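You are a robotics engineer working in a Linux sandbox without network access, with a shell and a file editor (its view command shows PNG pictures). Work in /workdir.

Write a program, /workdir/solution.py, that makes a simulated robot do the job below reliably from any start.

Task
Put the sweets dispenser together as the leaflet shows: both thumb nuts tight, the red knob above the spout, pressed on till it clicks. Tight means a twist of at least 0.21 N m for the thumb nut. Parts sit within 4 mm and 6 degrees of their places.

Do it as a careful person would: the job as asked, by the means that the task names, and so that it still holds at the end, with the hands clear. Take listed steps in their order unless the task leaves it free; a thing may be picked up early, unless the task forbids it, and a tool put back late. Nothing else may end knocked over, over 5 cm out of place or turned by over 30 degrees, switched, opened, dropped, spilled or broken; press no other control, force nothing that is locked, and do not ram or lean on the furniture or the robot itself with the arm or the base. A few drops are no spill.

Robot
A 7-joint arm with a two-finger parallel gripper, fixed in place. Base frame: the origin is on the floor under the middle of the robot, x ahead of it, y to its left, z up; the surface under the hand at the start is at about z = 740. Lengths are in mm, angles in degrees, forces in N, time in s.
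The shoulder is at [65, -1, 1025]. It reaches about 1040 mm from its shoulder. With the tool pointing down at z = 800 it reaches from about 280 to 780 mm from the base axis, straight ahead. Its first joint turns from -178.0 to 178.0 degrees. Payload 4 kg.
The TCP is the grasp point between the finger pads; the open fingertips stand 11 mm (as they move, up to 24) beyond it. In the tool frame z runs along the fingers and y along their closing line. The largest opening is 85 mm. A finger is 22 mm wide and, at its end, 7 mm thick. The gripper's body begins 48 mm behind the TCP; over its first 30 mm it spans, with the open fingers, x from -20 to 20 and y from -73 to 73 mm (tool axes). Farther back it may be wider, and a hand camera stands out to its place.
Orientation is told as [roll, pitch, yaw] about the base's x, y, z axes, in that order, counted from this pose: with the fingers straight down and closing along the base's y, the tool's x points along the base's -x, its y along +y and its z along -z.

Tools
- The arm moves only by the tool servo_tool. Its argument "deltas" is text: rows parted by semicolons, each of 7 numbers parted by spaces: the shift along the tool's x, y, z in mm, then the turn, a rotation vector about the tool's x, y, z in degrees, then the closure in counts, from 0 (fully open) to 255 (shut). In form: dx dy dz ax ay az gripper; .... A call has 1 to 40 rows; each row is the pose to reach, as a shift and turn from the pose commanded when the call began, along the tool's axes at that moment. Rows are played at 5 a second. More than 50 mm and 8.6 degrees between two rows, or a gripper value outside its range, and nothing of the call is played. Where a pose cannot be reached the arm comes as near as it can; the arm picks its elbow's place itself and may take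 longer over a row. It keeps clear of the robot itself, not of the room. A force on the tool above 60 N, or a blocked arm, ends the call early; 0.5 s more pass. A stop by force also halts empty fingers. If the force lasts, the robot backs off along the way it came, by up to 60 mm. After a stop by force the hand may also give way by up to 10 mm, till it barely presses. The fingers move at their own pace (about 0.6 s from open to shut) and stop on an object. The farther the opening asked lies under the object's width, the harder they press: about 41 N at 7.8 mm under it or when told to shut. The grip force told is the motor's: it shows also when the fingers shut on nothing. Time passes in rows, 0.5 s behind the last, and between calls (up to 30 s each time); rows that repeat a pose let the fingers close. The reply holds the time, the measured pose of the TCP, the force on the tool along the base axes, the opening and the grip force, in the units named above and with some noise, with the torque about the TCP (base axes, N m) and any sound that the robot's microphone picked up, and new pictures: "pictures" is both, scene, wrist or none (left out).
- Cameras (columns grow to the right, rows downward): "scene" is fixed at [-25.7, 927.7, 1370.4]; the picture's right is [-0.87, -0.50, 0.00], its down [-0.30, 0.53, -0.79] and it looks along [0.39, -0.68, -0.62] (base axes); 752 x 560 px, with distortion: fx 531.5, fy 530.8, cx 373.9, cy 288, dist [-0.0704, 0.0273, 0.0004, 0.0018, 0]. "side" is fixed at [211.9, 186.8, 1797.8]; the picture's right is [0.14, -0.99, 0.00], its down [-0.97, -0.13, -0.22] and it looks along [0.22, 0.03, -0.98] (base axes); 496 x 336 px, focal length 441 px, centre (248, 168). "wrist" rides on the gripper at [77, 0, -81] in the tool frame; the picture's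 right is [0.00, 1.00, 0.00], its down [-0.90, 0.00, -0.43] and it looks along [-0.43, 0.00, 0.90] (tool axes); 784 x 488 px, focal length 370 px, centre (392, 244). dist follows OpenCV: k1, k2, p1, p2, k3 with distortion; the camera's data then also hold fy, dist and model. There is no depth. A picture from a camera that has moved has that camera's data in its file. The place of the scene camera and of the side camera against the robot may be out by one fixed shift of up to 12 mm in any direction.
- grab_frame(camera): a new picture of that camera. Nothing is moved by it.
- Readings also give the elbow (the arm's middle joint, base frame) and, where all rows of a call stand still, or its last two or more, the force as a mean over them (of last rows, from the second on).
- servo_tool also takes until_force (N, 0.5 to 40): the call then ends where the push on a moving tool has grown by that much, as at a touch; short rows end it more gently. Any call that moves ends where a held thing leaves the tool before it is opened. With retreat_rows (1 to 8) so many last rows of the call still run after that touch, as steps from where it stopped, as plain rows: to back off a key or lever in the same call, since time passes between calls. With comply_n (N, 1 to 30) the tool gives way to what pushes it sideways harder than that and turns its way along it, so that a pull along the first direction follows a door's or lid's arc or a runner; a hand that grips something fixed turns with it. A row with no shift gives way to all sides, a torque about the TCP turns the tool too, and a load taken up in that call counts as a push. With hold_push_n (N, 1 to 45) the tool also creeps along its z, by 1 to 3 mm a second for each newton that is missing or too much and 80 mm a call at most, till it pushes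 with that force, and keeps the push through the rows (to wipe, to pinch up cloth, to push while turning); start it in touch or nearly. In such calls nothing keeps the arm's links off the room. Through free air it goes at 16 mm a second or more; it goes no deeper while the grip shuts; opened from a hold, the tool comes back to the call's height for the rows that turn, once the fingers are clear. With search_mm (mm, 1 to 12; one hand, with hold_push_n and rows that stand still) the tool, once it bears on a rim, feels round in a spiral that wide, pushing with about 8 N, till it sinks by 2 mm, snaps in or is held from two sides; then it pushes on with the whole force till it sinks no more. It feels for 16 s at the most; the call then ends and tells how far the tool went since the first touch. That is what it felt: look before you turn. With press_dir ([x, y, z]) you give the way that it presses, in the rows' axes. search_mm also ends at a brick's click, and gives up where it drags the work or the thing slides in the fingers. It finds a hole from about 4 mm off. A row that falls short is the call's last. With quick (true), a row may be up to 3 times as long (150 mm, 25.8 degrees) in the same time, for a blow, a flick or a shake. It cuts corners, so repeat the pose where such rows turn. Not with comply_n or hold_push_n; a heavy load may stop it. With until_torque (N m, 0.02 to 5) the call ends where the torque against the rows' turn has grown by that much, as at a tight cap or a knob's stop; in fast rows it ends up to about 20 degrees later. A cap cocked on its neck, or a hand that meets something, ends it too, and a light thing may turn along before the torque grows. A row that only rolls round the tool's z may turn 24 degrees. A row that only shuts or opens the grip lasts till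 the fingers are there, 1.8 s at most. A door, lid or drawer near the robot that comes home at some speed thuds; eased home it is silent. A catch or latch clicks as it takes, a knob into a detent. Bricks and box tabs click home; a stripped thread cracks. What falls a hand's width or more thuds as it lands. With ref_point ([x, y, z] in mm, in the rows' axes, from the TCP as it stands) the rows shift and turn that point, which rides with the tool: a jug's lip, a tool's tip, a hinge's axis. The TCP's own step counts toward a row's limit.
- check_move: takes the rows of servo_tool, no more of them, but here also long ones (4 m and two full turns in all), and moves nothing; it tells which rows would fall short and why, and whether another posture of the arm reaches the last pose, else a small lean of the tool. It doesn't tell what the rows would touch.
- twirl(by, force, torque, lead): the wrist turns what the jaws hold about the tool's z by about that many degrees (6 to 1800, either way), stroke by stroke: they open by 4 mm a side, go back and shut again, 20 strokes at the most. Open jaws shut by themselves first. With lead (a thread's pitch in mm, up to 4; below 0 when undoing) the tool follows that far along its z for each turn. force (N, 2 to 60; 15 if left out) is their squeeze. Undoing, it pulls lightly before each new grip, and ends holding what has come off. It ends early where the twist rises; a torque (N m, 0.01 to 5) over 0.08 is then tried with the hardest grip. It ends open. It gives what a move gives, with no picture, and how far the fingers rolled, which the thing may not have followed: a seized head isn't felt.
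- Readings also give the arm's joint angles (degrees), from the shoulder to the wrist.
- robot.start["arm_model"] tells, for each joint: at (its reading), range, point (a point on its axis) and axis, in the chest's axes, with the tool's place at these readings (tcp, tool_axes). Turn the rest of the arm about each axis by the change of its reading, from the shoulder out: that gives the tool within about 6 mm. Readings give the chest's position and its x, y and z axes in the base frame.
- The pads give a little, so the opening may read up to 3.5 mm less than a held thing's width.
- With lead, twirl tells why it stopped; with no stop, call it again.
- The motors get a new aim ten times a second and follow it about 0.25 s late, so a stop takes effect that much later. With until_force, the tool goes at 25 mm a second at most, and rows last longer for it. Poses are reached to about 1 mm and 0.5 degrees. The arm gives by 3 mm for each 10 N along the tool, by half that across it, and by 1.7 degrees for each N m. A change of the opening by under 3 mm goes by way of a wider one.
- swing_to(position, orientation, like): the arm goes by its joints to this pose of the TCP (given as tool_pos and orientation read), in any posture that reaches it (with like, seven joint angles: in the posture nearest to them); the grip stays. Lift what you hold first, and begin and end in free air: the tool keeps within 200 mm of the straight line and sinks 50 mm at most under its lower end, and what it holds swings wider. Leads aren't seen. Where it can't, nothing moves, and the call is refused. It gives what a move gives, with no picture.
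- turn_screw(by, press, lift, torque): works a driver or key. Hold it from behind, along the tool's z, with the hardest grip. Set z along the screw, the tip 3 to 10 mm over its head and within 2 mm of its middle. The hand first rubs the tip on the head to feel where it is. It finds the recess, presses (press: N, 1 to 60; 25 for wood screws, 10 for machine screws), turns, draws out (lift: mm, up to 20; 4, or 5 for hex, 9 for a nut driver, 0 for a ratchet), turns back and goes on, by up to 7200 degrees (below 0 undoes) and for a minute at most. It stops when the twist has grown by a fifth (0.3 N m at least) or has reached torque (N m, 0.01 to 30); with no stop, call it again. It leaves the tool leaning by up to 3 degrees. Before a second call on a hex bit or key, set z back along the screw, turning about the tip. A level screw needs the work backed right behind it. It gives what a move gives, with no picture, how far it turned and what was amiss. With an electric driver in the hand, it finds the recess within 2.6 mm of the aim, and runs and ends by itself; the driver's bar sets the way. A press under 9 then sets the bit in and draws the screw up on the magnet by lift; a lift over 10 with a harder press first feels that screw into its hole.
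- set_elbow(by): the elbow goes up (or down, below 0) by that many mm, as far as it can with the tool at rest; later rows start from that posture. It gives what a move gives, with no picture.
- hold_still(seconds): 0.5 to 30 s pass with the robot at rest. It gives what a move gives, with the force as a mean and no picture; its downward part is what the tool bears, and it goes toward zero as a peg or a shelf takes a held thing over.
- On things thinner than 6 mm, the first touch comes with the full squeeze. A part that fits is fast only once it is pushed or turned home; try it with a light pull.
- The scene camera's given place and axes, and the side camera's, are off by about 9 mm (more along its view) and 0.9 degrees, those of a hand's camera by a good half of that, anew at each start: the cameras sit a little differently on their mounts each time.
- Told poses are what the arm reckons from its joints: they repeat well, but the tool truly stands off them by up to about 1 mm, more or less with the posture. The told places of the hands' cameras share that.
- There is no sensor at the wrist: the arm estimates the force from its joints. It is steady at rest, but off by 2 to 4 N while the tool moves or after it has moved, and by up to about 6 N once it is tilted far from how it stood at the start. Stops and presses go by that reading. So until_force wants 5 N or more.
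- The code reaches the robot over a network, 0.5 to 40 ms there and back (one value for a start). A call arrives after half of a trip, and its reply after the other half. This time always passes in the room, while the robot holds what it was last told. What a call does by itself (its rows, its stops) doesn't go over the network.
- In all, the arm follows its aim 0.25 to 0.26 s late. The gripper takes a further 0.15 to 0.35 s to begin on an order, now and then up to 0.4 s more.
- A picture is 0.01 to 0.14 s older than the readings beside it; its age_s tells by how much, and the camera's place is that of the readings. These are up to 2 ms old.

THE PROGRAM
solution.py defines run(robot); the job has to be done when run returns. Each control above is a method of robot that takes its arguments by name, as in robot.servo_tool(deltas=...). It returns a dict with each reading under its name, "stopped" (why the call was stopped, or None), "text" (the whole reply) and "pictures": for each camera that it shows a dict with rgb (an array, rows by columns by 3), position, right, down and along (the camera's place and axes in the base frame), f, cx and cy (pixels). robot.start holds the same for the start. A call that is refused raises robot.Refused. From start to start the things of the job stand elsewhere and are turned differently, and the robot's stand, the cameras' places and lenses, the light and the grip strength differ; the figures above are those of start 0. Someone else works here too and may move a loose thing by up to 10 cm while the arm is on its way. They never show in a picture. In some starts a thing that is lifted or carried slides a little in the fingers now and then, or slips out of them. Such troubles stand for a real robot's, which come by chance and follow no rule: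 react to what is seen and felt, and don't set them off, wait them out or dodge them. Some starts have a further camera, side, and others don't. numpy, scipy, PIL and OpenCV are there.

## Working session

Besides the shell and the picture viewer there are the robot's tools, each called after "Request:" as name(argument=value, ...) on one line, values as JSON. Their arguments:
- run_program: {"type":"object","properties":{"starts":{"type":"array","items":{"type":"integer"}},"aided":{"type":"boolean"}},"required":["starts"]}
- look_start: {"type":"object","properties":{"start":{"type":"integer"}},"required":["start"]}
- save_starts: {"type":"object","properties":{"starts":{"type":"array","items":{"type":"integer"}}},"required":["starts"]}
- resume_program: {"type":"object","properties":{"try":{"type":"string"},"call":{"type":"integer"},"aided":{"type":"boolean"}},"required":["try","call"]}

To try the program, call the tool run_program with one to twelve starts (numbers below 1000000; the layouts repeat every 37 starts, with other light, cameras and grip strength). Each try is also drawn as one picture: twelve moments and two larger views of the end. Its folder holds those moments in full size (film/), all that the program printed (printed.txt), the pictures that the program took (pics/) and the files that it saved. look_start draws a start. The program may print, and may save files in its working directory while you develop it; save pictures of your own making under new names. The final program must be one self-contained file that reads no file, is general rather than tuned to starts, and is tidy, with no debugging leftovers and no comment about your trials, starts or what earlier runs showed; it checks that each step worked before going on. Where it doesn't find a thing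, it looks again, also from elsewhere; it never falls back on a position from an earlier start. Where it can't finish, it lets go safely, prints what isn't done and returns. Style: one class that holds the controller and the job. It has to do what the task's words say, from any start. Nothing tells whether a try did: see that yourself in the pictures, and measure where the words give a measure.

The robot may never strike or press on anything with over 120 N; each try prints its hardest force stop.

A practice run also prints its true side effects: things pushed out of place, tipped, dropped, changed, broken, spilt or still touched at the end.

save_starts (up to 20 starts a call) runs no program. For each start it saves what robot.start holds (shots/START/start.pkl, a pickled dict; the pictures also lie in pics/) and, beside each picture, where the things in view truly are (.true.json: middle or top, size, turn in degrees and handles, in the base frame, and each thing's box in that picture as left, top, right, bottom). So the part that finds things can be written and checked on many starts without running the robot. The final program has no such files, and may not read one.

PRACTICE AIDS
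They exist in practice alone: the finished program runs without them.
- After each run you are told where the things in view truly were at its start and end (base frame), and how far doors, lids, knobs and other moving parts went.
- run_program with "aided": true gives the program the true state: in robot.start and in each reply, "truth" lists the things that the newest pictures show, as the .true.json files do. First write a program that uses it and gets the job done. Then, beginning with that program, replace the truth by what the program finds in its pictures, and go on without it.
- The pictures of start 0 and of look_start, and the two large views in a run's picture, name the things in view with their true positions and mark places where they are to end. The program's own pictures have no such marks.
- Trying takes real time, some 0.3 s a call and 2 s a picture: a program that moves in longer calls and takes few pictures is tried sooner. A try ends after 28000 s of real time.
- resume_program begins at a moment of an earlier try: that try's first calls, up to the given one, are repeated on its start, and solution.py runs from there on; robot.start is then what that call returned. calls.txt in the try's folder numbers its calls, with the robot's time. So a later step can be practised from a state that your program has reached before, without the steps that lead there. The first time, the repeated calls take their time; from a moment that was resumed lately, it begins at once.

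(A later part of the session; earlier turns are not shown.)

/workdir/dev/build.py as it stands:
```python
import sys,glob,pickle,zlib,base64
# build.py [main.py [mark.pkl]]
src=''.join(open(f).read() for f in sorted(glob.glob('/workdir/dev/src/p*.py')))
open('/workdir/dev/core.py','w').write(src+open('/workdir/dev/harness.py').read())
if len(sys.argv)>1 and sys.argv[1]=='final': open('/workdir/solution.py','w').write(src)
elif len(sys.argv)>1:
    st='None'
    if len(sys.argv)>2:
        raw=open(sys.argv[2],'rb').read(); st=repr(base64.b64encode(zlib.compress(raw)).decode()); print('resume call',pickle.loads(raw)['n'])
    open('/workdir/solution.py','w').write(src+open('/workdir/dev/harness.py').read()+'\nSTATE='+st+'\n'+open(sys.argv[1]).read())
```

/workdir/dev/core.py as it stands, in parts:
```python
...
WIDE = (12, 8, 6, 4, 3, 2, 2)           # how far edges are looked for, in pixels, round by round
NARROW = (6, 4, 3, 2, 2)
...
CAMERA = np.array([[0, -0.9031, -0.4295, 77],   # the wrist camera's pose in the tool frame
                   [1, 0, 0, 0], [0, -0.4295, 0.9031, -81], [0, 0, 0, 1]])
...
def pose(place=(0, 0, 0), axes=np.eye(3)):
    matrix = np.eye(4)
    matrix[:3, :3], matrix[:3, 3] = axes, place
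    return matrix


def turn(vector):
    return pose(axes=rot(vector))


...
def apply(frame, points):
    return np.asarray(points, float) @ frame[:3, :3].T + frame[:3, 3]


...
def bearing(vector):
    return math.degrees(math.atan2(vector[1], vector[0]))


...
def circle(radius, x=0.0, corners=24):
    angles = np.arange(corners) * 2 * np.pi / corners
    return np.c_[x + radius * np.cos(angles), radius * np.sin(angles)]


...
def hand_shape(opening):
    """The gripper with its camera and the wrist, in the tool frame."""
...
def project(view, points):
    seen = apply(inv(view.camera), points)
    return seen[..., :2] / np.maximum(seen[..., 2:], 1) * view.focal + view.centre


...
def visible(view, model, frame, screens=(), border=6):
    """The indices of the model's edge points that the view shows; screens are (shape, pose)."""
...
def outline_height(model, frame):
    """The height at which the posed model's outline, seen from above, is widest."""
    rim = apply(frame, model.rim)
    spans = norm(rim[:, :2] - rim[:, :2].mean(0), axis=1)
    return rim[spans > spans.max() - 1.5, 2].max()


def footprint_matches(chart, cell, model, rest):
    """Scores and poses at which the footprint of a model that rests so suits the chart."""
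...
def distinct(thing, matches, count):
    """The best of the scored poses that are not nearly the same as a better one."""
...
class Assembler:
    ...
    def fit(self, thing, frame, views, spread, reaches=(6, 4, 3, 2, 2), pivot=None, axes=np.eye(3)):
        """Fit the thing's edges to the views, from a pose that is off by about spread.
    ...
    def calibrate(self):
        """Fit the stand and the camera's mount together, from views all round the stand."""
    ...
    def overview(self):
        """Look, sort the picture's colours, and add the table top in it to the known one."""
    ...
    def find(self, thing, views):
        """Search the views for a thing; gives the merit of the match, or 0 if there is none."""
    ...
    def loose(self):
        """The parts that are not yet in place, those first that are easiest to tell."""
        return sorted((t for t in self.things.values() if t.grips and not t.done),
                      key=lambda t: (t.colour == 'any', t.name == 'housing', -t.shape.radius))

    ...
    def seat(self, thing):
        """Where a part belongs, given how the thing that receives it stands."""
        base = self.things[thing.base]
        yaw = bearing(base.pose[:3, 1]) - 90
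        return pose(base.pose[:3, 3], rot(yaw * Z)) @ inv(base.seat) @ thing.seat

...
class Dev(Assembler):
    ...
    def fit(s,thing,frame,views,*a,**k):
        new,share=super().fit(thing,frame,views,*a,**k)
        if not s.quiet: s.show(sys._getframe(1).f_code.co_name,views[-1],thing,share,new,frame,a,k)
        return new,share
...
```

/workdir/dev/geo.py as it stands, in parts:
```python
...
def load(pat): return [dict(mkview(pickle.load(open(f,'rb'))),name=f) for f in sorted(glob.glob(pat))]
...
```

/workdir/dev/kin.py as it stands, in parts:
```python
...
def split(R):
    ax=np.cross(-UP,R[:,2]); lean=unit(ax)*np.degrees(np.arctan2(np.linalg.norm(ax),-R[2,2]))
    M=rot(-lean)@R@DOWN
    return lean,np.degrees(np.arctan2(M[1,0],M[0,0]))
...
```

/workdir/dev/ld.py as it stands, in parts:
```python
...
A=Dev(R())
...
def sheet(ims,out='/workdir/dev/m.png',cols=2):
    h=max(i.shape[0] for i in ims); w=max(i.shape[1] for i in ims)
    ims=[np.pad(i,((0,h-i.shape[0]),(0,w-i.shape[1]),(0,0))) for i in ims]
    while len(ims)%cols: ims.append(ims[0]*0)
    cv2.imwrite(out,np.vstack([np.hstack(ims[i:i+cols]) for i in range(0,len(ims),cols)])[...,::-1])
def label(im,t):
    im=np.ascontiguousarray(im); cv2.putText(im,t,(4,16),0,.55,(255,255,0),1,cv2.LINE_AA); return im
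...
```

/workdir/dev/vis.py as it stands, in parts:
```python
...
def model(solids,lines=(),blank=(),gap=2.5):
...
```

Request:
run_program(starts=[1010,1011,1012,1013,1014,1015], aided=false)

```text
start 1010: the program ran to its end; ended at 1897 s after 811 calls; force stops 0; side effects: none; picture: runs/061_start1010/film.png
truly, at the start (base frame, mm): catch dish middle [647.0, 111.0, 751.0], turned -170.0 degrees; wheel housing middle [401.0, 264.0, 766.0], turned -29.0 degrees; paddle wheel middle [97.0, 601.0, 759.0], turned -51.0 degrees; sweets hopper middle [247.0, 752.0, 797.0], turned 149.0 degrees; hopper baffle middle [631.0, 390.0, 770.0], turned 4.0 degrees; hopper lid middle [521.0, 517.0, 754.0], turned -22.0 degrees; sweets ticket middle [512.0, 104.0, 770.0], turned -39.0 degrees; thumb nut middle [222.0, 543.0, 747.0], turned -167.0 degrees; thumb nut middle [142.0, 420.0, 747.0], turned -110.0 degrees; dispenser knob middle [750.0, 291.0, 752.0], turned -18.0 degrees; ticket rest middle [513.0, 106.0, 748.0], turned -39.0 degrees
truly, at the end (base frame, mm): catch dish middle [319.0, 419.0, 761.0], turned -45.0 degrees; wheel housing middle [388.0, 488.0, 836.0], turned -45.0 degrees; paddle wheel middle [383.0, 483.0, 840.0], turned -45.0 degrees; sweets hopper middle [388.0, 487.0, 921.0], turned 135.0 degrees; hopper baffle middle [387.0, 487.0, 938.0], turned -45.0 degrees; hopper lid middle [388.0, 487.0, 984.0], turned 135.0 degrees; sweets ticket middle [387.0, 487.0, 1007.0], turned 135.0 degrees; thumb nut middle [320.0, 556.0, 876.0], turned -122.0 degrees; thumb nut middle [457.0, 419.0, 876.0], turned 149.0 degrees; dispenser knob middle [356.0, 455.0, 840.0], turned 135.0 degrees; dispenser stand middle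 [357.0, 457.0, 808.0], turned -45.0 degrees; leaflet middle [598.0, 711.0, 873.0], turned -48.0 degrees
The dish is in place.
The housing is in place.
The wheel is in place.
The hopper is in place.
The left nut is in place.
Setback: the right nut slipped out of the fingers.
The right nut is in place.
The knob is in place.
The baffle is in place.
The lid is in place.
The ticket is in place.
The dispenser is put together.

start 1011: the program ran to its end; ended at 1835 s after 738 calls; force stops 0; side effects: none; picture: runs/061_start1011/film.png
truly, at the start (base frame, mm): catch dish middle [379.0, 166.0, 751.0], turned -46.0 degrees; wheel housing middle [492.0, 467.0, 766.0], turned -82.0 degrees; paddle wheel middle [232.0, 380.0, 759.0], turned -29.0 degrees; sweets hopper middle [336.0, 617.0, 797.0], turned 74.0 degrees; hopper baffle middle [771.0, 166.0, 770.0], turned 81.0 degrees; hopper lid middle [618.0, 145.0, 754.0], turned 120.0 degrees; sweets ticket middle [747.0, 8.0, 770.0], turned -76.0 degrees; thumb nut middle [254.0, 249.0, 747.0], turned -169.0 degrees; thumb nut middle [554.0, 51.0, 747.0], turned 128.0 degrees; dispenser knob middle [630.0, 290.0, 752.0], turned 7.0 degrees; dispenser stand middle [429.0, 316.0, 808.0], turned -45.0 degrees
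truly, at the end (base frame, mm): catch dish middle [390.0, 277.0, 761.0], turned 135.0 degrees; wheel housing middle [460.0, 346.0, 836.0], turned -45.0 degrees; paddle wheel middle [454.0, 340.0, 840.0], turned -45.0 degrees; sweets hopper middle [461.0, 346.0, 921.0], turned -45.0 degrees; hopper baffle middle [461.0, 346.0, 938.0], turned 135.0 degrees; hopper lid middle [460.0, 347.0, 984.0], turned 135.0 degrees; sweets ticket middle [456.0, 352.0, 1016.0], turned -45.0 degrees; thumb nut middle [391.0, 415.0, 876.0], turned -74.0 degrees; thumb nut middle [528.0, 277.0, 876.0], turned 82.0 degrees; dispenser knob middle [427.0, 313.0, 840.0], turned -45.0 degrees; dispenser stand middle [429.0, 315.0, 808.0], turned -45.0 degrees; leaflet middle [703.0, 489.0, 873.0], turned -44.0 degrees
The dish is in place.
The housing is in place.
The wheel is in place.
The hopper is in place.
The left nut is in place.
The right nut is in place.
Setback: the knob slipped out of the fingers.
The knob is in place.
The baffle is in place.
The lid is in place.
Setback: the ticket slipped out of the fingers.
The ticket is in place.
The dispenser is put together.

start 1012: the program ran to its end; ended at 2223 s after 1055 calls; force stops 0; side effects: none; picture: runs/061_start1012/film.png
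truly, at the start (base frame, mm): catch dish middle [617.0, 104.0, 751.0], turned 104.0 degrees; wheel housing middle [405.0, 629.0, 766.0], turned -1.0 degrees; paddle wheel middle [179.0, 488.0, 759.0], turned -15.0 degrees; sweets hopper middle [594.0, 529.0, 797.0], turned -52.0 degrees; hopper baffle middle [675.0, 197.0, 770.0], turned -69.0 degrees; hopper lid middle [738.0, 349.0, 754.0], turned 3.0 degrees; sweets ticket middle [759.0, 82.0, 770.0], turned -82.0 degrees; thumb nut middle [533.0, 183.0, 747.0], turned -94.0 degrees; thumb nut middle [679.0, 37.0, 747.0], turned -37.0 degrees; dispenser knob middle [397.0, 270.0, 752.0], turned -11.0 degrees; ticket rest middle [761.0, 82.0, 748.0], turned -82.0 degrees
truly, at the end (base frame, mm): catch dish middle [462.0, 348.0, 761.0], turned 135.0 degrees; wheel housing middle [530.0, 418.0, 836.0], turned 45.0 degrees; paddle wheel middle [252.0, 516.0, 761.0], turned -45.0 degrees; sweets hopper middle [594.0, 529.0, 797.0], turned -52.0 degrees; hopper baffle middle [675.0, 197.0, 770.0], turned -69.0 degrees; hopper lid middle [738.0, 349.0, 754.0], turned 3.0 degrees; sweets ticket middle [759.0, 82.0, 770.0], turned -82.0 degrees; thumb nut middle [533.0, 183.0, 747.0], turned -94.0 degrees; thumb nut middle [679.0, 37.0, 747.0], turned -37.0 degrees; dispenser knob middle [397.0, 270.0, 752.0], turned -11.0 degrees
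The dish is in place.
The housing is in place.
Setback: the wheel does not go into its seat.
Setback: the wheel does not go into its seat.
Setback: the fingers missed the wheel.
Setback: the wheel does not go into its seat.
Setback: the wheel is not where it was.
Setback: the wheel does not go into its seat.
Setback: the fingers met something on their way to the wheel.
Setback: the wheel does not go into its seat.
Setback: the wheel does not go into its seat.
Setback: the wheel is not where it was.
Setback: the fingers missed the wheel.
Setback: the wheel does not go into its seat.
Setback: the wheel does not go into its seat.
Setback: the fingers missed the wheel.
Setback: the wheel does not go into its seat.
Stopped, as the wheel does not get into its place. Not in place: wheel, hopper, left nut, right nut, knob, baffle, lid, ticket.

start 1013: the program ran to its end; ended at 1073 s after 527 calls; force stops 0; side effects: none; picture: runs/061_start1013/film.png
truly, at the start (base frame, mm): catch dish middle [696.0, 231.0, 751.0], turned 63.0 degrees; wheel housing middle [386.0, 629.0, 766.0], turned 147.0 degrees; paddle wheel middle [265.0, 637.0, 759.0], turned -59.0 degrees; sweets hopper middle [185.0, 777.0, 797.0], turned 27.0 degrees; hopper baffle middle [361.0, 249.0, 770.0], turned -45.0 degrees; hopper lid middle [517.0, 278.0, 754.0], turned 133.0 degrees; sweets ticket middle [528.0, 71.0, 770.0], turned -35.0 degrees; thumb nut middle [158.0, 478.0, 747.0], turned 44.0 degrees; thumb nut middle [688.0, 355.0, 747.0], turned -125.0 degrees; dispenser knob middle [585.0, 439.0, 752.0], turned 135.0 degrees; ticket rest middle [529.0, 72.0, 748.0], turned -35.0 degrees
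truly, at the end (base frame, mm): catch dish middle [319.0, 418.0, 761.0], turned 135.0 degrees; wheel housing middle [389.0, 488.0, 836.0], turned 135.0 degrees; paddle wheel middle [383.0, 482.0, 840.0], turned -45.0 degrees; sweets hopper middle [389.0, 488.0, 921.0], turned -45.0 degrees; hopper baffle middle [389.0, 488.0, 938.0], turned -45.0 degrees; hopper lid middle [389.0, 489.0, 984.0], turned -45.0 degrees; sweets ticket middle [388.0, 488.0, 1007.0], turned 135.0 degrees; thumb nut middle [320.0, 556.0, 876.0], turned 89.0 degrees; thumb nut middle [457.0, 419.0, 876.0], turned 149.0 degrees; dispenser knob middle [356.0, 455.0, 840.0], turned -45.0 degrees; dispenser stand middle [358.0, 457.0, 808.0], turned -45.0 degrees; leaflet middle [621.0, 643.0, 873.0], turned -44.0 degrees
Setback: the dish is not where it was.
The dish is in place.
The housing is in place.
The wheel is in place.
The hopper is in place.
The left nut is in place.
The right nut is in place.
The knob is in place.
The baffle is in place.
The lid is in place.
The ticket is in place.
The dispenser is put together.

start 1014: the program ran to its end; ended at 1022 s after 500 calls; force stops 0; side effects: none; picture: runs/061_start1014/film.png
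truly, at the start (base frame, mm): catch dish middle [467.0, -466.0, 751.0], turned 97.0 degrees; wheel housing middle [316.0, -8.0, 766.0], turned -108.0 degrees; paddle wheel middle [498.0, 293.0, 759.0], turned -40.0 degrees; sweets hopper middle [631.0, 293.0, 797.0], turned -101.0 degrees; hopper baffle middle [602.0, -442.0, 770.0], turned -166.0 degrees; hopper lid middle [595.0, -227.0, 754.0], turned -158.0 degrees; sweets ticket middle [415.0, -371.0, 770.0], turned -89.0 degrees; thumb nut middle [310.0, 79.0, 747.0], turned -84.0 degrees; thumb nut middle [361.0, -401.0, 747.0], turned -66.0 degrees; dispenser knob middle [313.0, -181.0, 752.0], turned -17.0 degrees; ticket rest middle [417.0, -371.0, 748.0], turned -89.0 degrees
truly, at the end (base frame, mm): catch dish middle [422.0, -30.0, 761.0], turned 89.0 degrees; wheel housing middle [521.0, -31.0, 836.0], turned -90.0 degrees; paddle wheel middle [512.0, -31.0, 840.0], turned -90.0 degrees; sweets hopper middle [521.0, -31.0, 921.0], turned 90.0 degrees; hopper baffle middle [520.0, -32.0, 938.0], turned -90.0 degrees; hopper lid middle [521.0, -31.0, 984.0], turned 90.0 degrees; sweets ticket middle [520.0, -31.0, 1007.0], turned -90.0 degrees; thumb nut middle [520.0, 67.0, 876.0], turned 34.0 degrees; thumb nut middle [520.0, -127.0, 876.0], turned -129.0 degrees; dispenser knob middle [474.0, -31.0, 840.0], turned 90.0 degrees; dispenser stand middle [477.0, -30.0, 808.0], turned -90.0 degrees; leaflet middle [817.0, -154.0, 873.0], turned -96.0 degrees
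The dish is in place.
The housing is in place.
The wheel is in place.
The hopper is in place.
The left nut is in place.
The right nut is in place.
The knob is in place.
The baffle is in place.
The lid is in place.
The ticket is in place.
The dispenser is put together.

start 1015: the program ran to its end; ended at 1477 s after 546 calls; force stops 0; side effects: none; picture: runs/061_start1015/film.png
truly, at the start (base frame, mm): catch dish middle [365.0, 312.0, 751.0], turned -148.0 degrees; wheel housing middle [500.0, 547.0, 766.0], turned -96.0 degrees; paddle wheel middle [387.0, 574.0, 759.0], turned -71.0 degrees; sweets hopper middle [611.0, 619.0, 797.0], turned 95.0 degrees; hopper baffle middle [790.0, -29.0, 770.0], turned 77.0 degrees; hopper lid middle [561.0, 199.0, 754.0], turned -176.0 degrees; sweets ticket middle [441.0, 71.0, 770.0], turned -109.0 degrees; thumb nut middle [389.0, 428.0, 747.0], turned 42.0 degrees; thumb nut middle [435.0, 164.0, 747.0], turned 68.0 degrees; dispenser knob middle [436.0, -37.0, 752.0], turned -65.0 degrees; dispenser stand middle [527.0, 370.0, 808.0], turned -90.0 degrees
truly, at the end (base frame, mm): catch dish middle [473.0, 369.0, 761.0], turned -90.0 degrees; wheel housing middle [570.0, 370.0, 836.0], turned 90.0 degrees; paddle wheel middle [562.0, 370.0, 840.0], turned -90.0 degrees; sweets hopper middle [571.0, 370.0, 921.0], turned 90.0 degrees; hopper baffle middle [571.0, 370.0, 938.0], turned 90.0 degrees; hopper lid middle [570.0, 369.0, 984.0], turned -90.0 degrees; sweets ticket middle [570.0, 369.0, 1007.0], turned 90.0 degrees; thumb nut middle [570.0, 467.0, 876.0], turned 99.0 degrees; thumb nut middle [570.0, 273.0, 876.0], turned -84.0 degrees; dispenser knob middle [524.0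, 371.0, 840.0], turned -90.0 degrees; dispenser stand middle [526.0, 370.0, 808.0], turned -90.0 degrees; leaflet middle [839.0, 480.0, 873.0], turned -77.0 degrees
The dish is in place.
The housing is in place.
The wheel is in place.
The hopper is in place.
The left nut is in place.
The right nut is in place.
The knob is in place.
The baffle is in place.
The lid is in place.
The ticket is in place.
The dispenser is put together.
```

```bash
cd /workdir
cp -r dev/src dev/src_ctx10; ls runs/061_start1011/pics | tail -30; tail -60 runs/061_start1011/calls.txt | cut -c1-170; cat dev/ld.py
```

```text
726_wrist.json
726_wrist.png
730_wrist.json
730_wrist.png
733_wrist.json
733_wrist.png
737_wrist.json
737_wrist.png
743_wrist.json
743_wrist.png
745_wrist.json
745_wrist.png
756_wrist.json
756_wrist.png
761_wrist.json
761_wrist.png
763_wrist.json
763_wrist.png
770_wrist.json
770_wrist.png
778_wrist.json
778_wrist.png
787_wrist.json
787_wrist.png
790_wrist.json
790_wrist.png
793_wrist.json
793_wrist.png
798_wrist.json
798_wrist.png
679 1735.8 s servo_tool
680 1735.8 s check_move
681 1740.2 s servo_tool
682 1743.5 s servo_tool
683 1743.5 s grab_frame
684 1745.6 s servo_tool
685 1745.6 s grab_frame
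686 1746.6 s servo_tool
687 1747.5 s servo_tool
688 1748.4 s servo_tool
689 1749.4 s servo_tool
690 1751.9 s servo_tool
691 1752.8 s servo_tool
692 1753.7 s servo_tool
693 1754.7 s servo_tool
694 1755.6 s servo_tool
695 1757.3 s servo_tool
696 1757.3 s grab_frame
697 1759.1 s servo_tool
698 1759.5 s check_move
699 1764.0 s servo_tool
700 1766.6 s servo_tool
701 1766.7 s grab_frame
702 1767.7 s servo_tool
703 1767.7 s grab_frame
704 1768.7 s servo_tool
705 1769.7 s servo_tool
706 1770.6 s servo_tool
707 1771.5 s servo_tool
708 1773.3 s servo_tool
709 1774.2 s servo_tool
710 1774.2 s grab_frame
711 1775.3 s servo_tool
712 1776.2 s servo_tool
713 1777.1 s servo_tool
714 1778.1 s servo_tool
715 1779.6 s servo_tool
716 1792.8 s servo_tool
717 1793.8 s servo_tool
718 1793.8 s grab_frame
719 1794.8 s servo_tool
720 1795.8 s servo_tool
721 1796.7 s servo_tool
722 1797.6 s servo_tool
723 1800.0 s servo_tool
724 1817.1 s servo_tool
725 1819.1 s servo_tool
726 1820.2 s servo_tool
727 1820.2 s grab_frame
728 1820.4 s check_move
729 1823.9 s servo_tool
730 1823.9 s grab_frame
731 1824.0 s check_move
732 1826.4 s servo_tool
733 1826.4 s grab_frame
734 1826.5 s check_move
735 1830.8 s servo_tool
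736 1833.9 s servo_tool
737 1834.0 s grab_frame
738 1835.4 s servo_tool
from core import *
import glob,os
class R: 
    start=pickle.load(open('/workdir/shots/0/start.pkl','rb')); Refused=Exception
A=Dev(R())
def loadv(f):
    d=pickle.load(open(f,'rb')); v=Record(**d); im=d['rgb'].astype(np.float32)
    v.image=cv2.GaussianBlur(im*(130/np.median(im.mean(2))),(0,0),.7); v.hand=hand_shape(round(d['opening'])); v.file=os.path.basename(f)
    return v
def setup(v):
    A.mount=v.mount; A.held=v.held and A.things[v.held]; A.hold=v.hold; A.tool=v.tool; A.opening=v.opening
    for k,p in v.poses.items(): A.things[k].pose=p
def sheet(ims,out='/workdir/dev/m.png',cols=2):
    h=max(i.shape[0] for i in ims); w=max(i.shape[1] for i in ims)
    ims=[np.pad(i,((0,h-i.shape[0]),(0,w-i.shape[1]),(0,0))) for i in ims]
    while len(ims)%cols: ims.append(ims[0]*0)
    cv2.imwrite(out,np.vstack([np.hstack(ims[i:i+cols]) for i in range(0,len(ims),cols)])[...,::-1])
def label(im,t):
    im=np.ascontiguousarray(im); cv2.putText(im,t,(4,16),0,.55,(255,255,0),1,cv2.LINE_AA); return im
def from_mark(path):
    class R: start={}; Refused=Exception
    return Dev(R(),base64.b64encode(zlib.compress(open(path,'rb').read())).decode())
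def crops(specs,cols=4,size=300):
    ims=[]
    for run,name,ns,r in specs:
        for n in ns:
            v=loadv(glob.glob('/workdir/runs/%s/v%03d_*.pkl'%(run,n))[0]); t=[t for t in v.truth if name in t['name']]
            if not t: ims.append(np.zeros((size,size,3),np.uint8)); continue
            u=project(v,np.array(t[0]['centre'])).clip(0,[783,487]); c=cv2.getRectSubPix(v.rgb,(2*r,2*r),tuple(map(float,u)))
            ims.append(label(cv2.resize(c,(size,size),interpolation=cv2.INTER_CUBIC),'%d tilt %d'%(n,t[0]['tilt'])))
    sheet(ims,cols=cols)
```

View /workdir/runs/061_start1011/film.png

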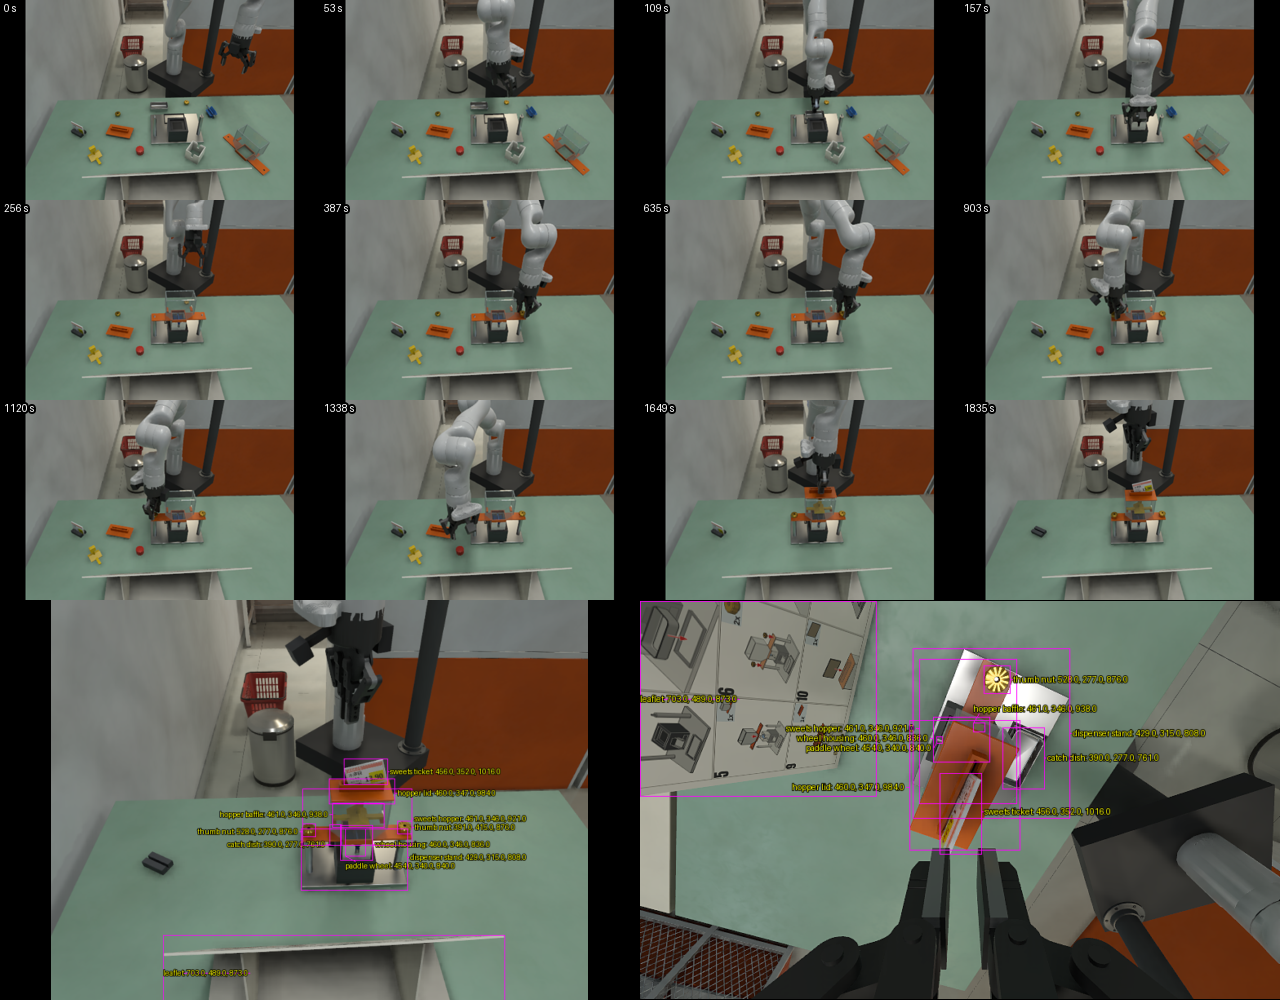

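View /workdir/runs/061_start1012/film.png

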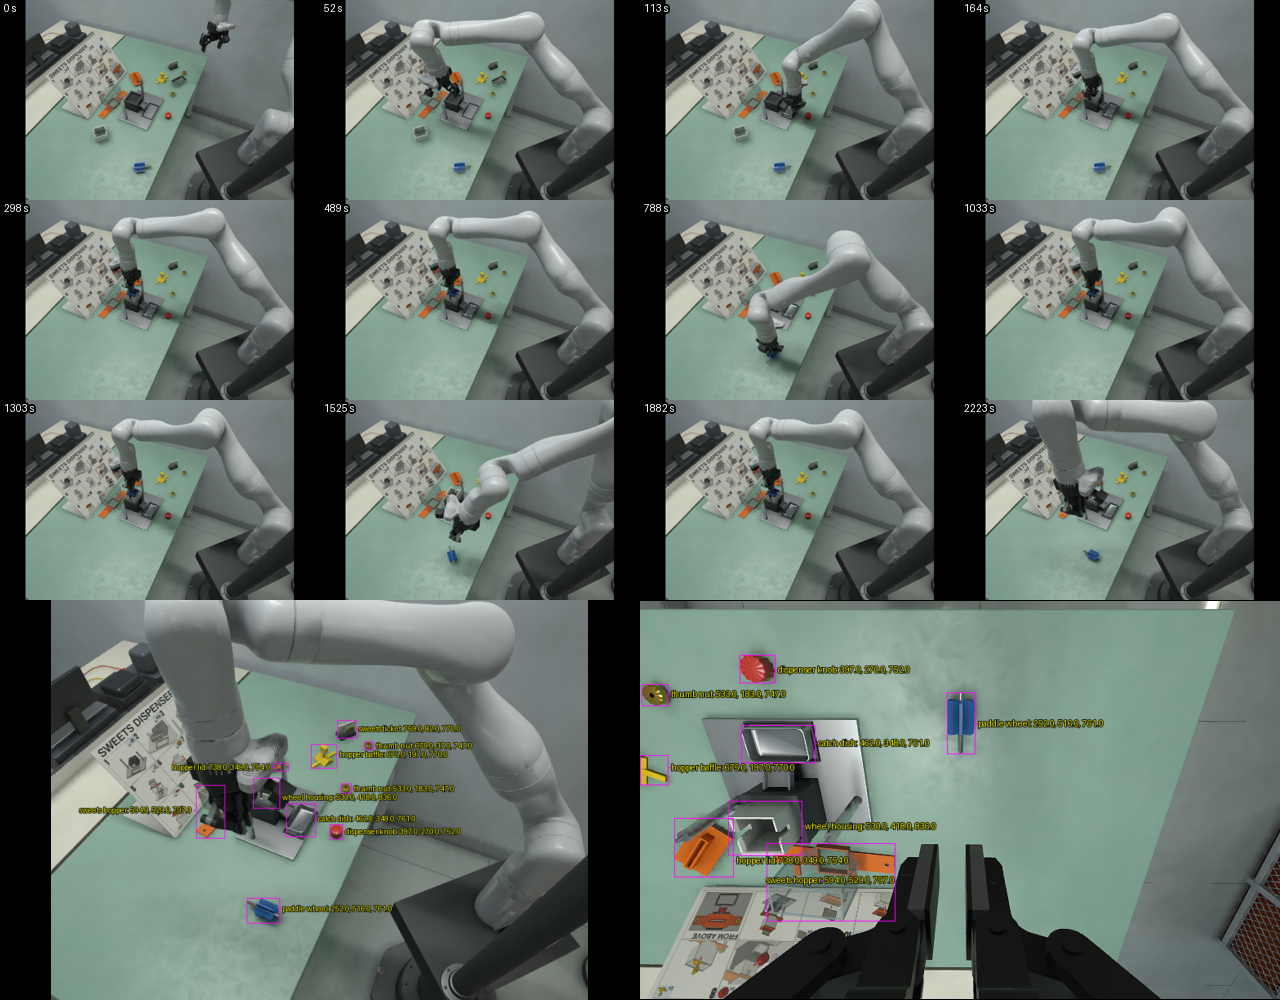

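```bash
cd /workdir/dev; ls ../runs/061_start1011/pics | grep png | tail -24 | tr '\n' ' '; echo; cat ../runs/061_start1011/pics/790_wrist.json; echo; head -130 ../runs/061_start1012/calls.txt | tr '\n' ';' | cut -c1-3000; echo; ls ../runs/061_start1012/pics | grep png | head -50 | tr '\n' ' '
python3 - <<'E'
from ld import *
fs=sorted(glob.glob('/workdir/runs/061_start1011/pics/*_wrist.png'))[-9:]
sheet([label(cv2.resize(cv2.imread(f)[...,::-1],None,fx=.75,fy=.75),os.path.basename(f)) for f in fs],cols=3)
E
```

```text
671_wrist.png 673_wrist.png 682_wrist.png 686_wrist.png 689_wrist.png 693_wrist.png 695_wrist.png 706_wrist.png 722_wrist.png 726_wrist.png 730_wrist.png 733_wrist.png 737_wrist.png 743_wrist.png 745_wrist.png 756_wrist.png 761_wrist.png 763_wrist.png 770_wrist.png 778_wrist.png 787_wrist.png 790_wrist.png 793_wrist.png 798_wrist.png 
{"position": [461.7, 349.3, 1325.5], "right": [0.6031, -0.7977, 0.0047], "down": [-0.7977, -0.603, 0.0108], "along": [-0.0058, -0.0103, -0.9999], "f": 370.4, "cx": 392.0, "cy": 244.0, "age_s": 0.132}
1 3.2 s grab_frame;2 4.6 s servo_tool;3 7.3 s swing_to;4 10.0 s swing_to;5 12.6 s swing_to;6 15.3 s swing_to;7 16.2 s servo_tool;8 16.2 s grab_frame;9 16.3 s check_move;10 18.9 s servo_tool;11 18.9 s grab_frame;12 19.0 s check_move;13 21.5 s servo_tool;14 21.5 s grab_frame;15 21.6 s check_move;16 24.2 s servo_tool;17 24.2 s grab_frame;18 26.9 s check_move;19 31.2 s servo_tool;20 35.5 s servo_tool;21 38.6 s servo_tool;22 38.6 s grab_frame;23 38.8 s check_move;24 40.9 s servo_tool;25 40.9 s grab_frame;26 41.0 s check_move;27 43.5 s servo_tool;28 43.6 s grab_frame;29 43.7 s check_move;30 45.8 s servo_tool;31 45.8 s grab_frame;32 46.0 s check_move;33 48.3 s servo_tool;34 48.3 s grab_frame;35 48.4 s check_move;36 52.3 s servo_tool;37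 52.4 s grab_frame;38 52.5 s check_move;39 54.8 s servo_tool;40 54.8 s grab_frame;41 69.1 s check_move;42 73.4 s servo_tool;43 77.7 s servo_tool;44 79.7 s servo_tool;45 79.7 s grab_frame;46 79.8 s check_move;47 82.1 s servo_tool;48 82.2 s grab_frame;49 85.2 s servo_tool;50 85.2 s check_move;51 89.6 s servo_tool;52 90.7 s servo_tool;53 90.7 s grab_frame;54 94.7 s servo_tool;55 94.7 s grab_frame;56 95.7 s servo_tool;57 96.6 s servo_tool;58 97.5 s servo_tool;59 98.4 s servo_tool;60 100.7 s servo_tool;61 101.7 s servo_tool;62 102.6 s servo_tool;63 103.5 s servo_tool;64 104.4 s servo_tool;65 105.9 s servo_tool;66 106.0 s grab_frame;67 106.9 s servo_tool;68 107.0 s check_move;69 110.7 s servo_tool;70 110.8 s grab_frame;71 111.8 s servo_tool;72 111.8 s grab_frame;73 113.0 s servo_tool;74 113.9 s servo_tool;75 114.9 s servo_tool;76 115.8 s servo_tool;77 118.5 s servo_tool;78 120.0 s servo_tool;79 121.1 s servo_tool;80 121.2 s grab_frame;81 121.3 s check_move;82 125.6 s servo_tool;83 125.6 s grab_frame;84 125.8 s check_move;85 128.1 s servo_tool;86 128.1 s grab_frame;87 131.2 s servo_tool;88 131.2 s check_move;89 134.9 s servo_tool;90 135.0 s grab_frame;91 137.0 s servo_tool;92 137.0 s grab_frame;93 138.0 s servo_tool;94 138.9 s servo_tool;95 139.8 s servo_tool;96 140.7 s servo_tool;97 143.2 s servo_tool;98 144.2 s servo_tool;99 145.1 s servo_tool;100 146.0 s servo_tool;101 146.9 s servo_tool;102 148.7 s servo_tool;103 148.7 s grab_frame;104 149.8 s servo_tool;105 149.9 s check_move;106 154.2 s servo_tool;107 155.4 s servo_tool;108 155.4 s grab_frame;109 156.5 s servo_tool;110 156.5 s grab_frame;111 158.0 s servo_tool;112 158.9 s servo_tool;113 159.8 s servo_tool;114 160.8 s servo_tool;115 164.0 s servo_tool;116 165.3 s servo_tool;117 166.4 s servo_tool;118 166.4 s grab_frame;119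 166.9 s check_move;120 168.8 s servo_tool;121 168.8 s grab_frame;122 168.9 s check_move;123 171.3 s servo_tool;124 171.3 s grab_frame;125 171.4 s check_move;126 175.1 s servo_tool;127 175.1 s grab_frame;128 175.9 s check_move;129 179.8 s servo_tool;130 179.8 s grab_frame;

000_scene.png 000_side.png 000_wrist.png 001_wrist.png 010_wrist.png 014_wrist.png 017_wrist.png 021_wrist.png 028_wrist.png 031_wrist.png 034_wrist.png 038_wrist.png 041_wrist.png 045_wrist.png 048_wrist.png 055_wrist.png 058_wrist.png 065_wrist.png 067_wrist.png 080_wrist.png 085_wrist.png 087_wrist.png 097_wrist.png 100_wrist.png 1012_wrist.png 1015_wrist.png 1020_wrist.png 1022_wrist.png 1037_wrist.png 1040_wrist.png 1044_wrist.png 1046_wrist.png 104_wrist.png 1057_wrist.png 1061_wrist.png 1063_wrist.png 1070_wrist.png 1079_wrist.png 1087_wrist.png 1095_wrist.png 109_wrist.png 1103_wrist.png 111_wrist.png 123_wrist.png 129_wrist.png 131_wrist.png 140_wrist.png 143_wrist.png 146_wrist.png 150_wrist.png 
```

View /workdir/dev/m.png

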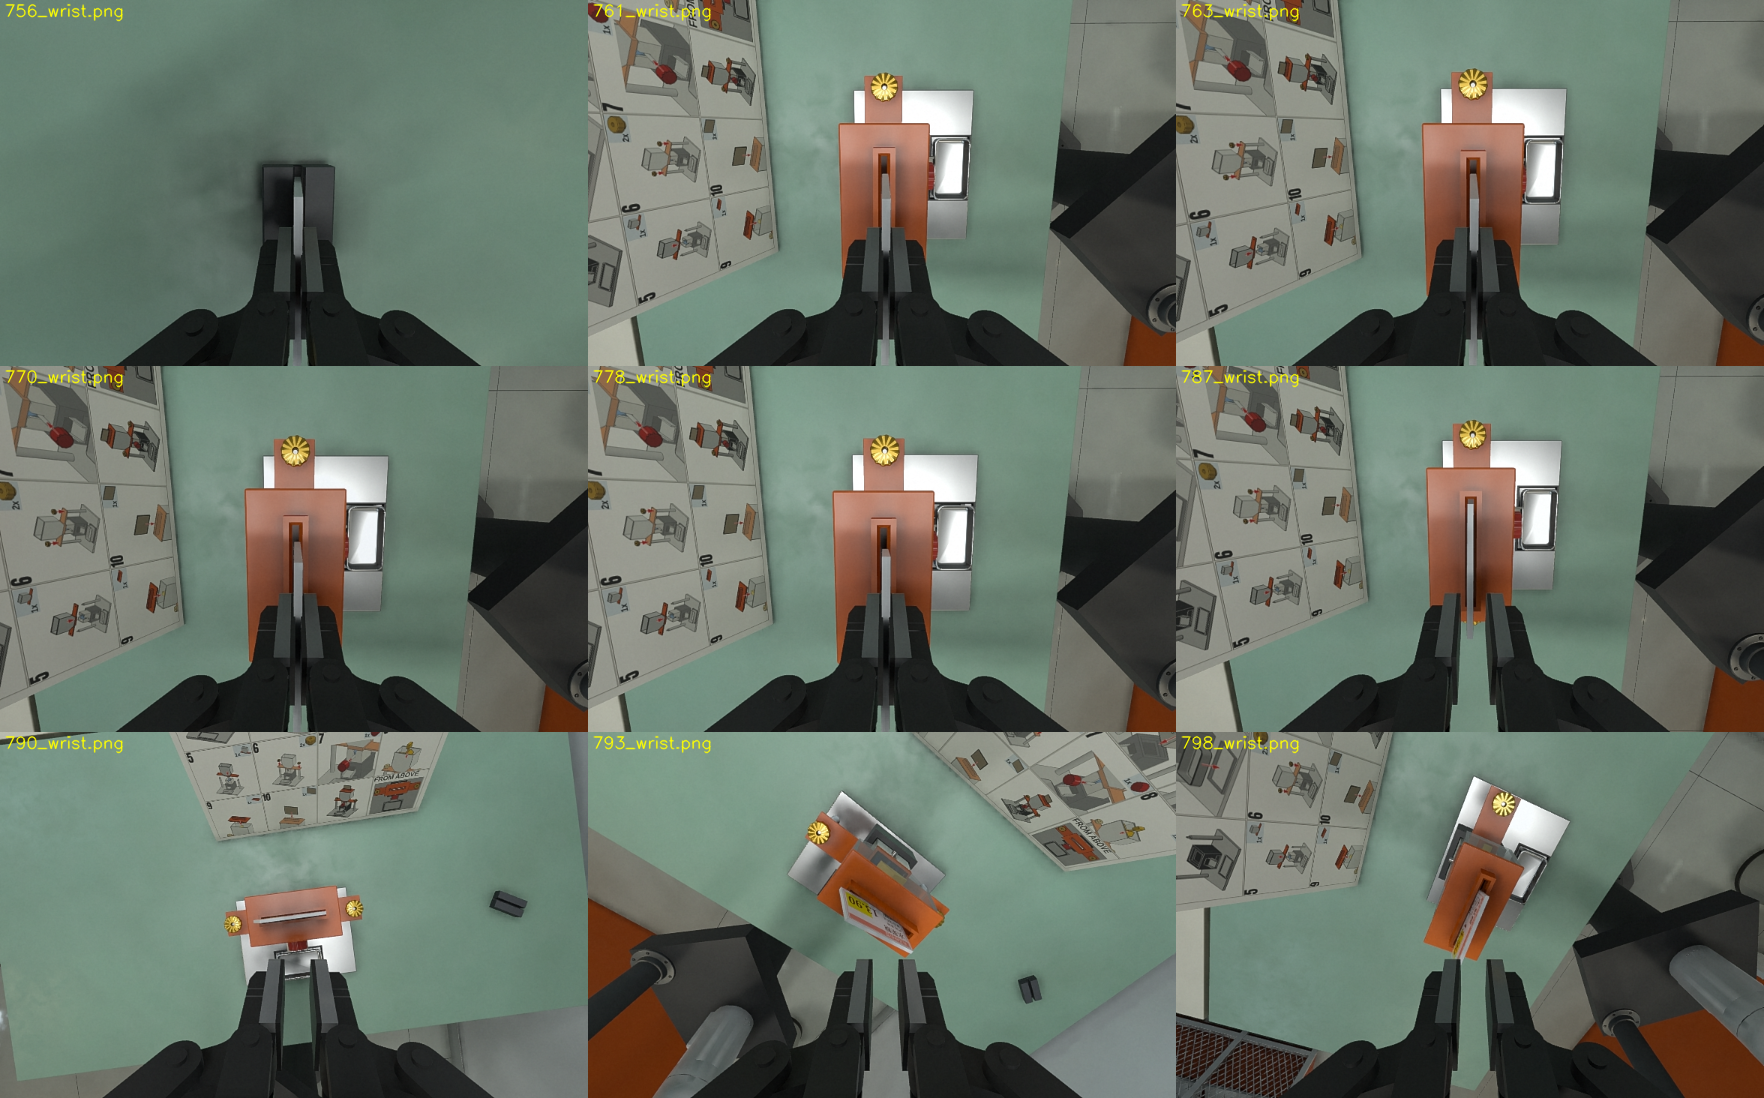

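```bash
cd /workdir/dev; python3 - <<'E'
from ld import *
fs=['/workdir/runs/061_start1012/pics/%03d_wrist.png'%n for n in (100,104,109,111,123,129,131,140,143)]
sheet([label(cv2.resize(cv2.imread(f)[...,::-1],None,fx=.8,fy=.8),os.path.basename(f)) for f in fs],cols=3)
E
```

```text
(no output)
```

View /workdir/dev/m.png

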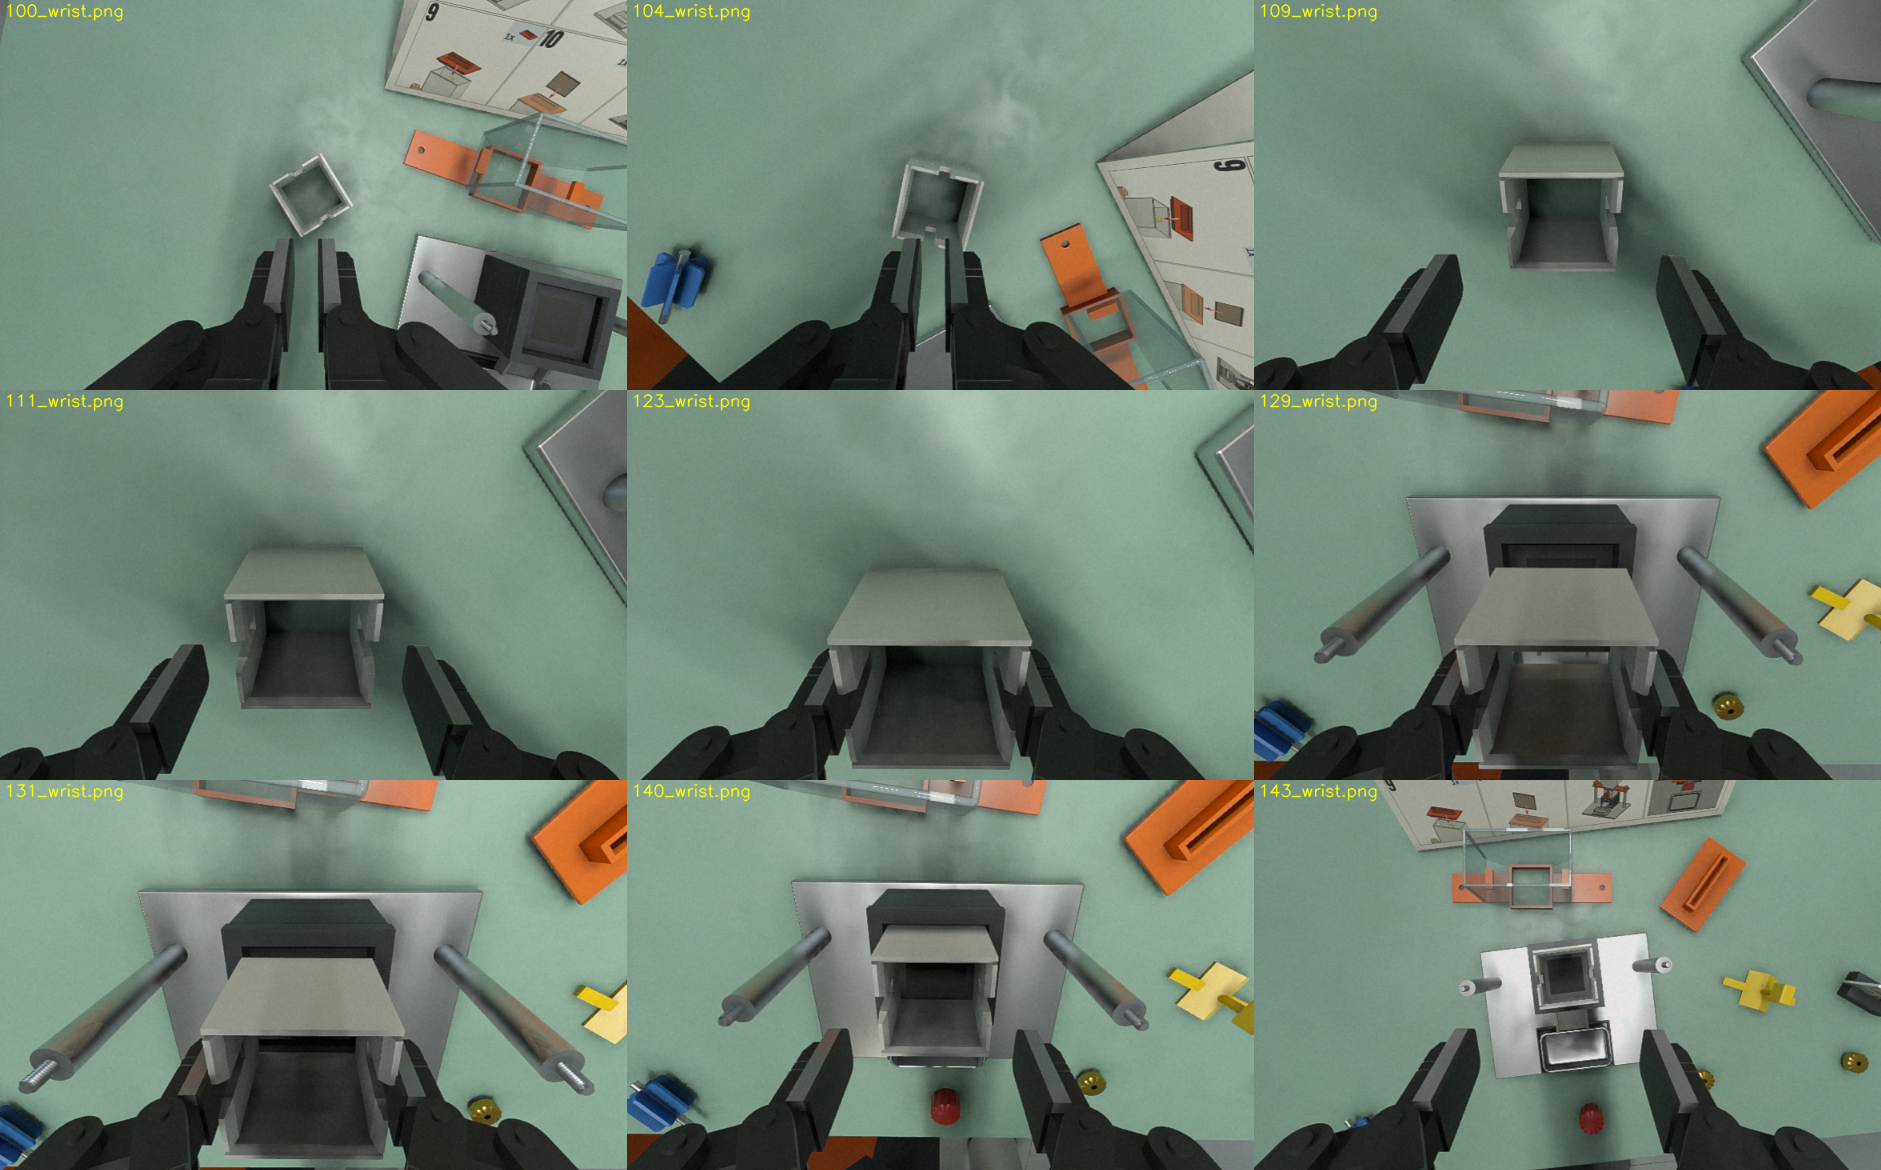

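```bash
cd /workdir/dev; cat > rp.py <<'E'
"""Offline views from a run's own pictures."""
from ld import *
import json
def pic(run,n,opening=85):
    b='/workdir/runs/%s/pics/%03d_wrist'%(run,n); p=json.load(open(b+'.json')); rgb=cv2.imread(b+'.png')[...,::-1].copy()
    told=pose(p['position'],Rotation.from_matrix(np.c_[p['right'],p['down'],p['along']]).as_matrix())
    im=rgb.astype(np.float32); im=cv2.GaussianBlur(im*(130/np.median(im.mean(2))),(0,0),.7)
    v=Record(told=told,camera=told@A.mount,tool=told@inv(CAMERA),hand=hand_shape(round(opening)),image=im,rgb=rgb,n=n,
        focal=np.array([p['f'],p.get('fy',p['f'])]),centre=np.array([p['cx'],p['cy']])-.5)
    return v
def numbers(run): return sorted(int(os.path.basename(f).split('_')[0]) for f in glob.glob('/workdir/runs/%s/pics/*_wrist.png'%run))
def over(v):
    A.look=lambda: v
    return A.overview()
def reset():
    A.mount=np.eye(4); A.table[:]=0; A.held=None
    for t in A.things.values(): t.pose=None; t.fell=t.done=False
def stock(run,nsurvey,ncal):
    """replay take_stock"""
    reset(); ns=numbers(run)[1:]
    views=[over(pic(run,n)) for n in ns[:nsurvey]]
    for k in ('leaflet','stand'): A.find(A.things[k],views)
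    it=iter(ns[nsurvey:nsurvey+ncal])
    def la(*a):
        n=next(it,None)
        return [over(pic(run,n))] if n else []
    A.look_at=la
    views+=A.calibrate()
    A.find(A.things['leaflet'],views)
    return views
def draw(v,model,frame,screens=(),col=(255,0,255),im=None,S=1):
    v.camera=v.told@A.mount
    im=cv2.resize(v.rgb,None,fx=S,fy=S,interpolation=cv2.INTER_CUBIC) if im is None else im
    i=visible(v,model,frame,screens)
    for u in project(v,apply(frame,model.points[i])): cv2.circle(im,tuple(np.round((u+.5)*S-.5).astype(int).tolist()),1 if S>2 else 0,col,-1)
    return im
def yaw(f): return round(bearing(f[:3,0]),1)
E
python3 build.py; cat > t40.py <<'E'
from rp import *
run='061_start1012'
views=stock(run,5,7)
print(A.things['stand'].pose.round(1), A.mount.round(3))
for t in A.loose():
    m=A.find(t,views); print(t.name,round(m,2),t.pose[:3,3].round(),yaw(t.pose))
h=A.things['housing']
vs=[over(pic(run,n,10)) for n in (100,104)]
rest=h.usual; cell=2.5
chart=A.chart(h,vs,outline_height(h.shape,rest),cell)
for score,frame in distinct(h,footprint_matches(chart,cell,h.shape,rest),8):
    f,s=A.fit(h,frame,vs,[10,10,0,0,0,8],WIDE); print(round(score,2),frame[:3,3].round(),yaw(frame),'->',f[:3,3].round(1),yaw(f),round(s,2))
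print(A.find(h,vs),yaw(h.pose))
for n,o in ((109,78),(111,78),(123,58)):
    v=pic(run,n,o)
    print(n,[round(A.fit(h,h.pose@turn(a*Z),[v],[5,5,0,0,0,5],WIDE)[1],2) for a in (0,90)])
v=pic(run,140,66); print([round(A.fit(h,A.seat(h)@turn(a*Z),[v],[2,2,1.5,2,2,2],NARROW)[1],2) for a in (0,90)])
E
OMP_NUM_THREADS=1 python3 t40.py
```

```text
Traceback (most recent call last):
  File "/workdir/dev/t40.py", line 3, in <module>
    views=stock(run,5,7)
  File "/workdir/dev/rp.py", line 22, in stock
    for k in ('leaflet','stand'): A.find(A.things[k],views)
                                  ~~~~~~^^^^^^^^^^^^^^^^^^^
  File "/workdir/dev/core.py", line 1149, in find
    merit, frame = self.match_on_table(thing, views, rests)
                   ~~~~~~~~~~~~~~~~~~~^^^^^^^^^^^^^^^^^^^^^
  File "/workdir/dev/core.py", line 1135, in match_on_table
    frame, share = self.fit(thing, frame, near, [10, 10, 0, 0, 0, 8], WIDE)
                   ~~~~~~~~^^^^^^^^^^^^^^^^^^^^^^^^^^^^^^^^^^^^^^^^^^^^^^^^
  File "/workdir/dev/core.py", line 1769, in fit
    if not s.quiet: s.show(sys._getframe(1).f_code.co_name,views[-1],thing,share,new,frame,a,k)
                    ~~~~~~^^^^^^^^^^^^^^^^^^^^^^^^^^^^^^^^^^^^^^^^^^^^^^^^^^^^^^^^^^^^^^^^^^^^^
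  File "/workdir/dev/core.py", line 1777, in show
    for t in view.truth or []:
             ^^^^^^^^^^
AttributeError: 'types.SimpleNamespace' object has no attribute 'truth'
```

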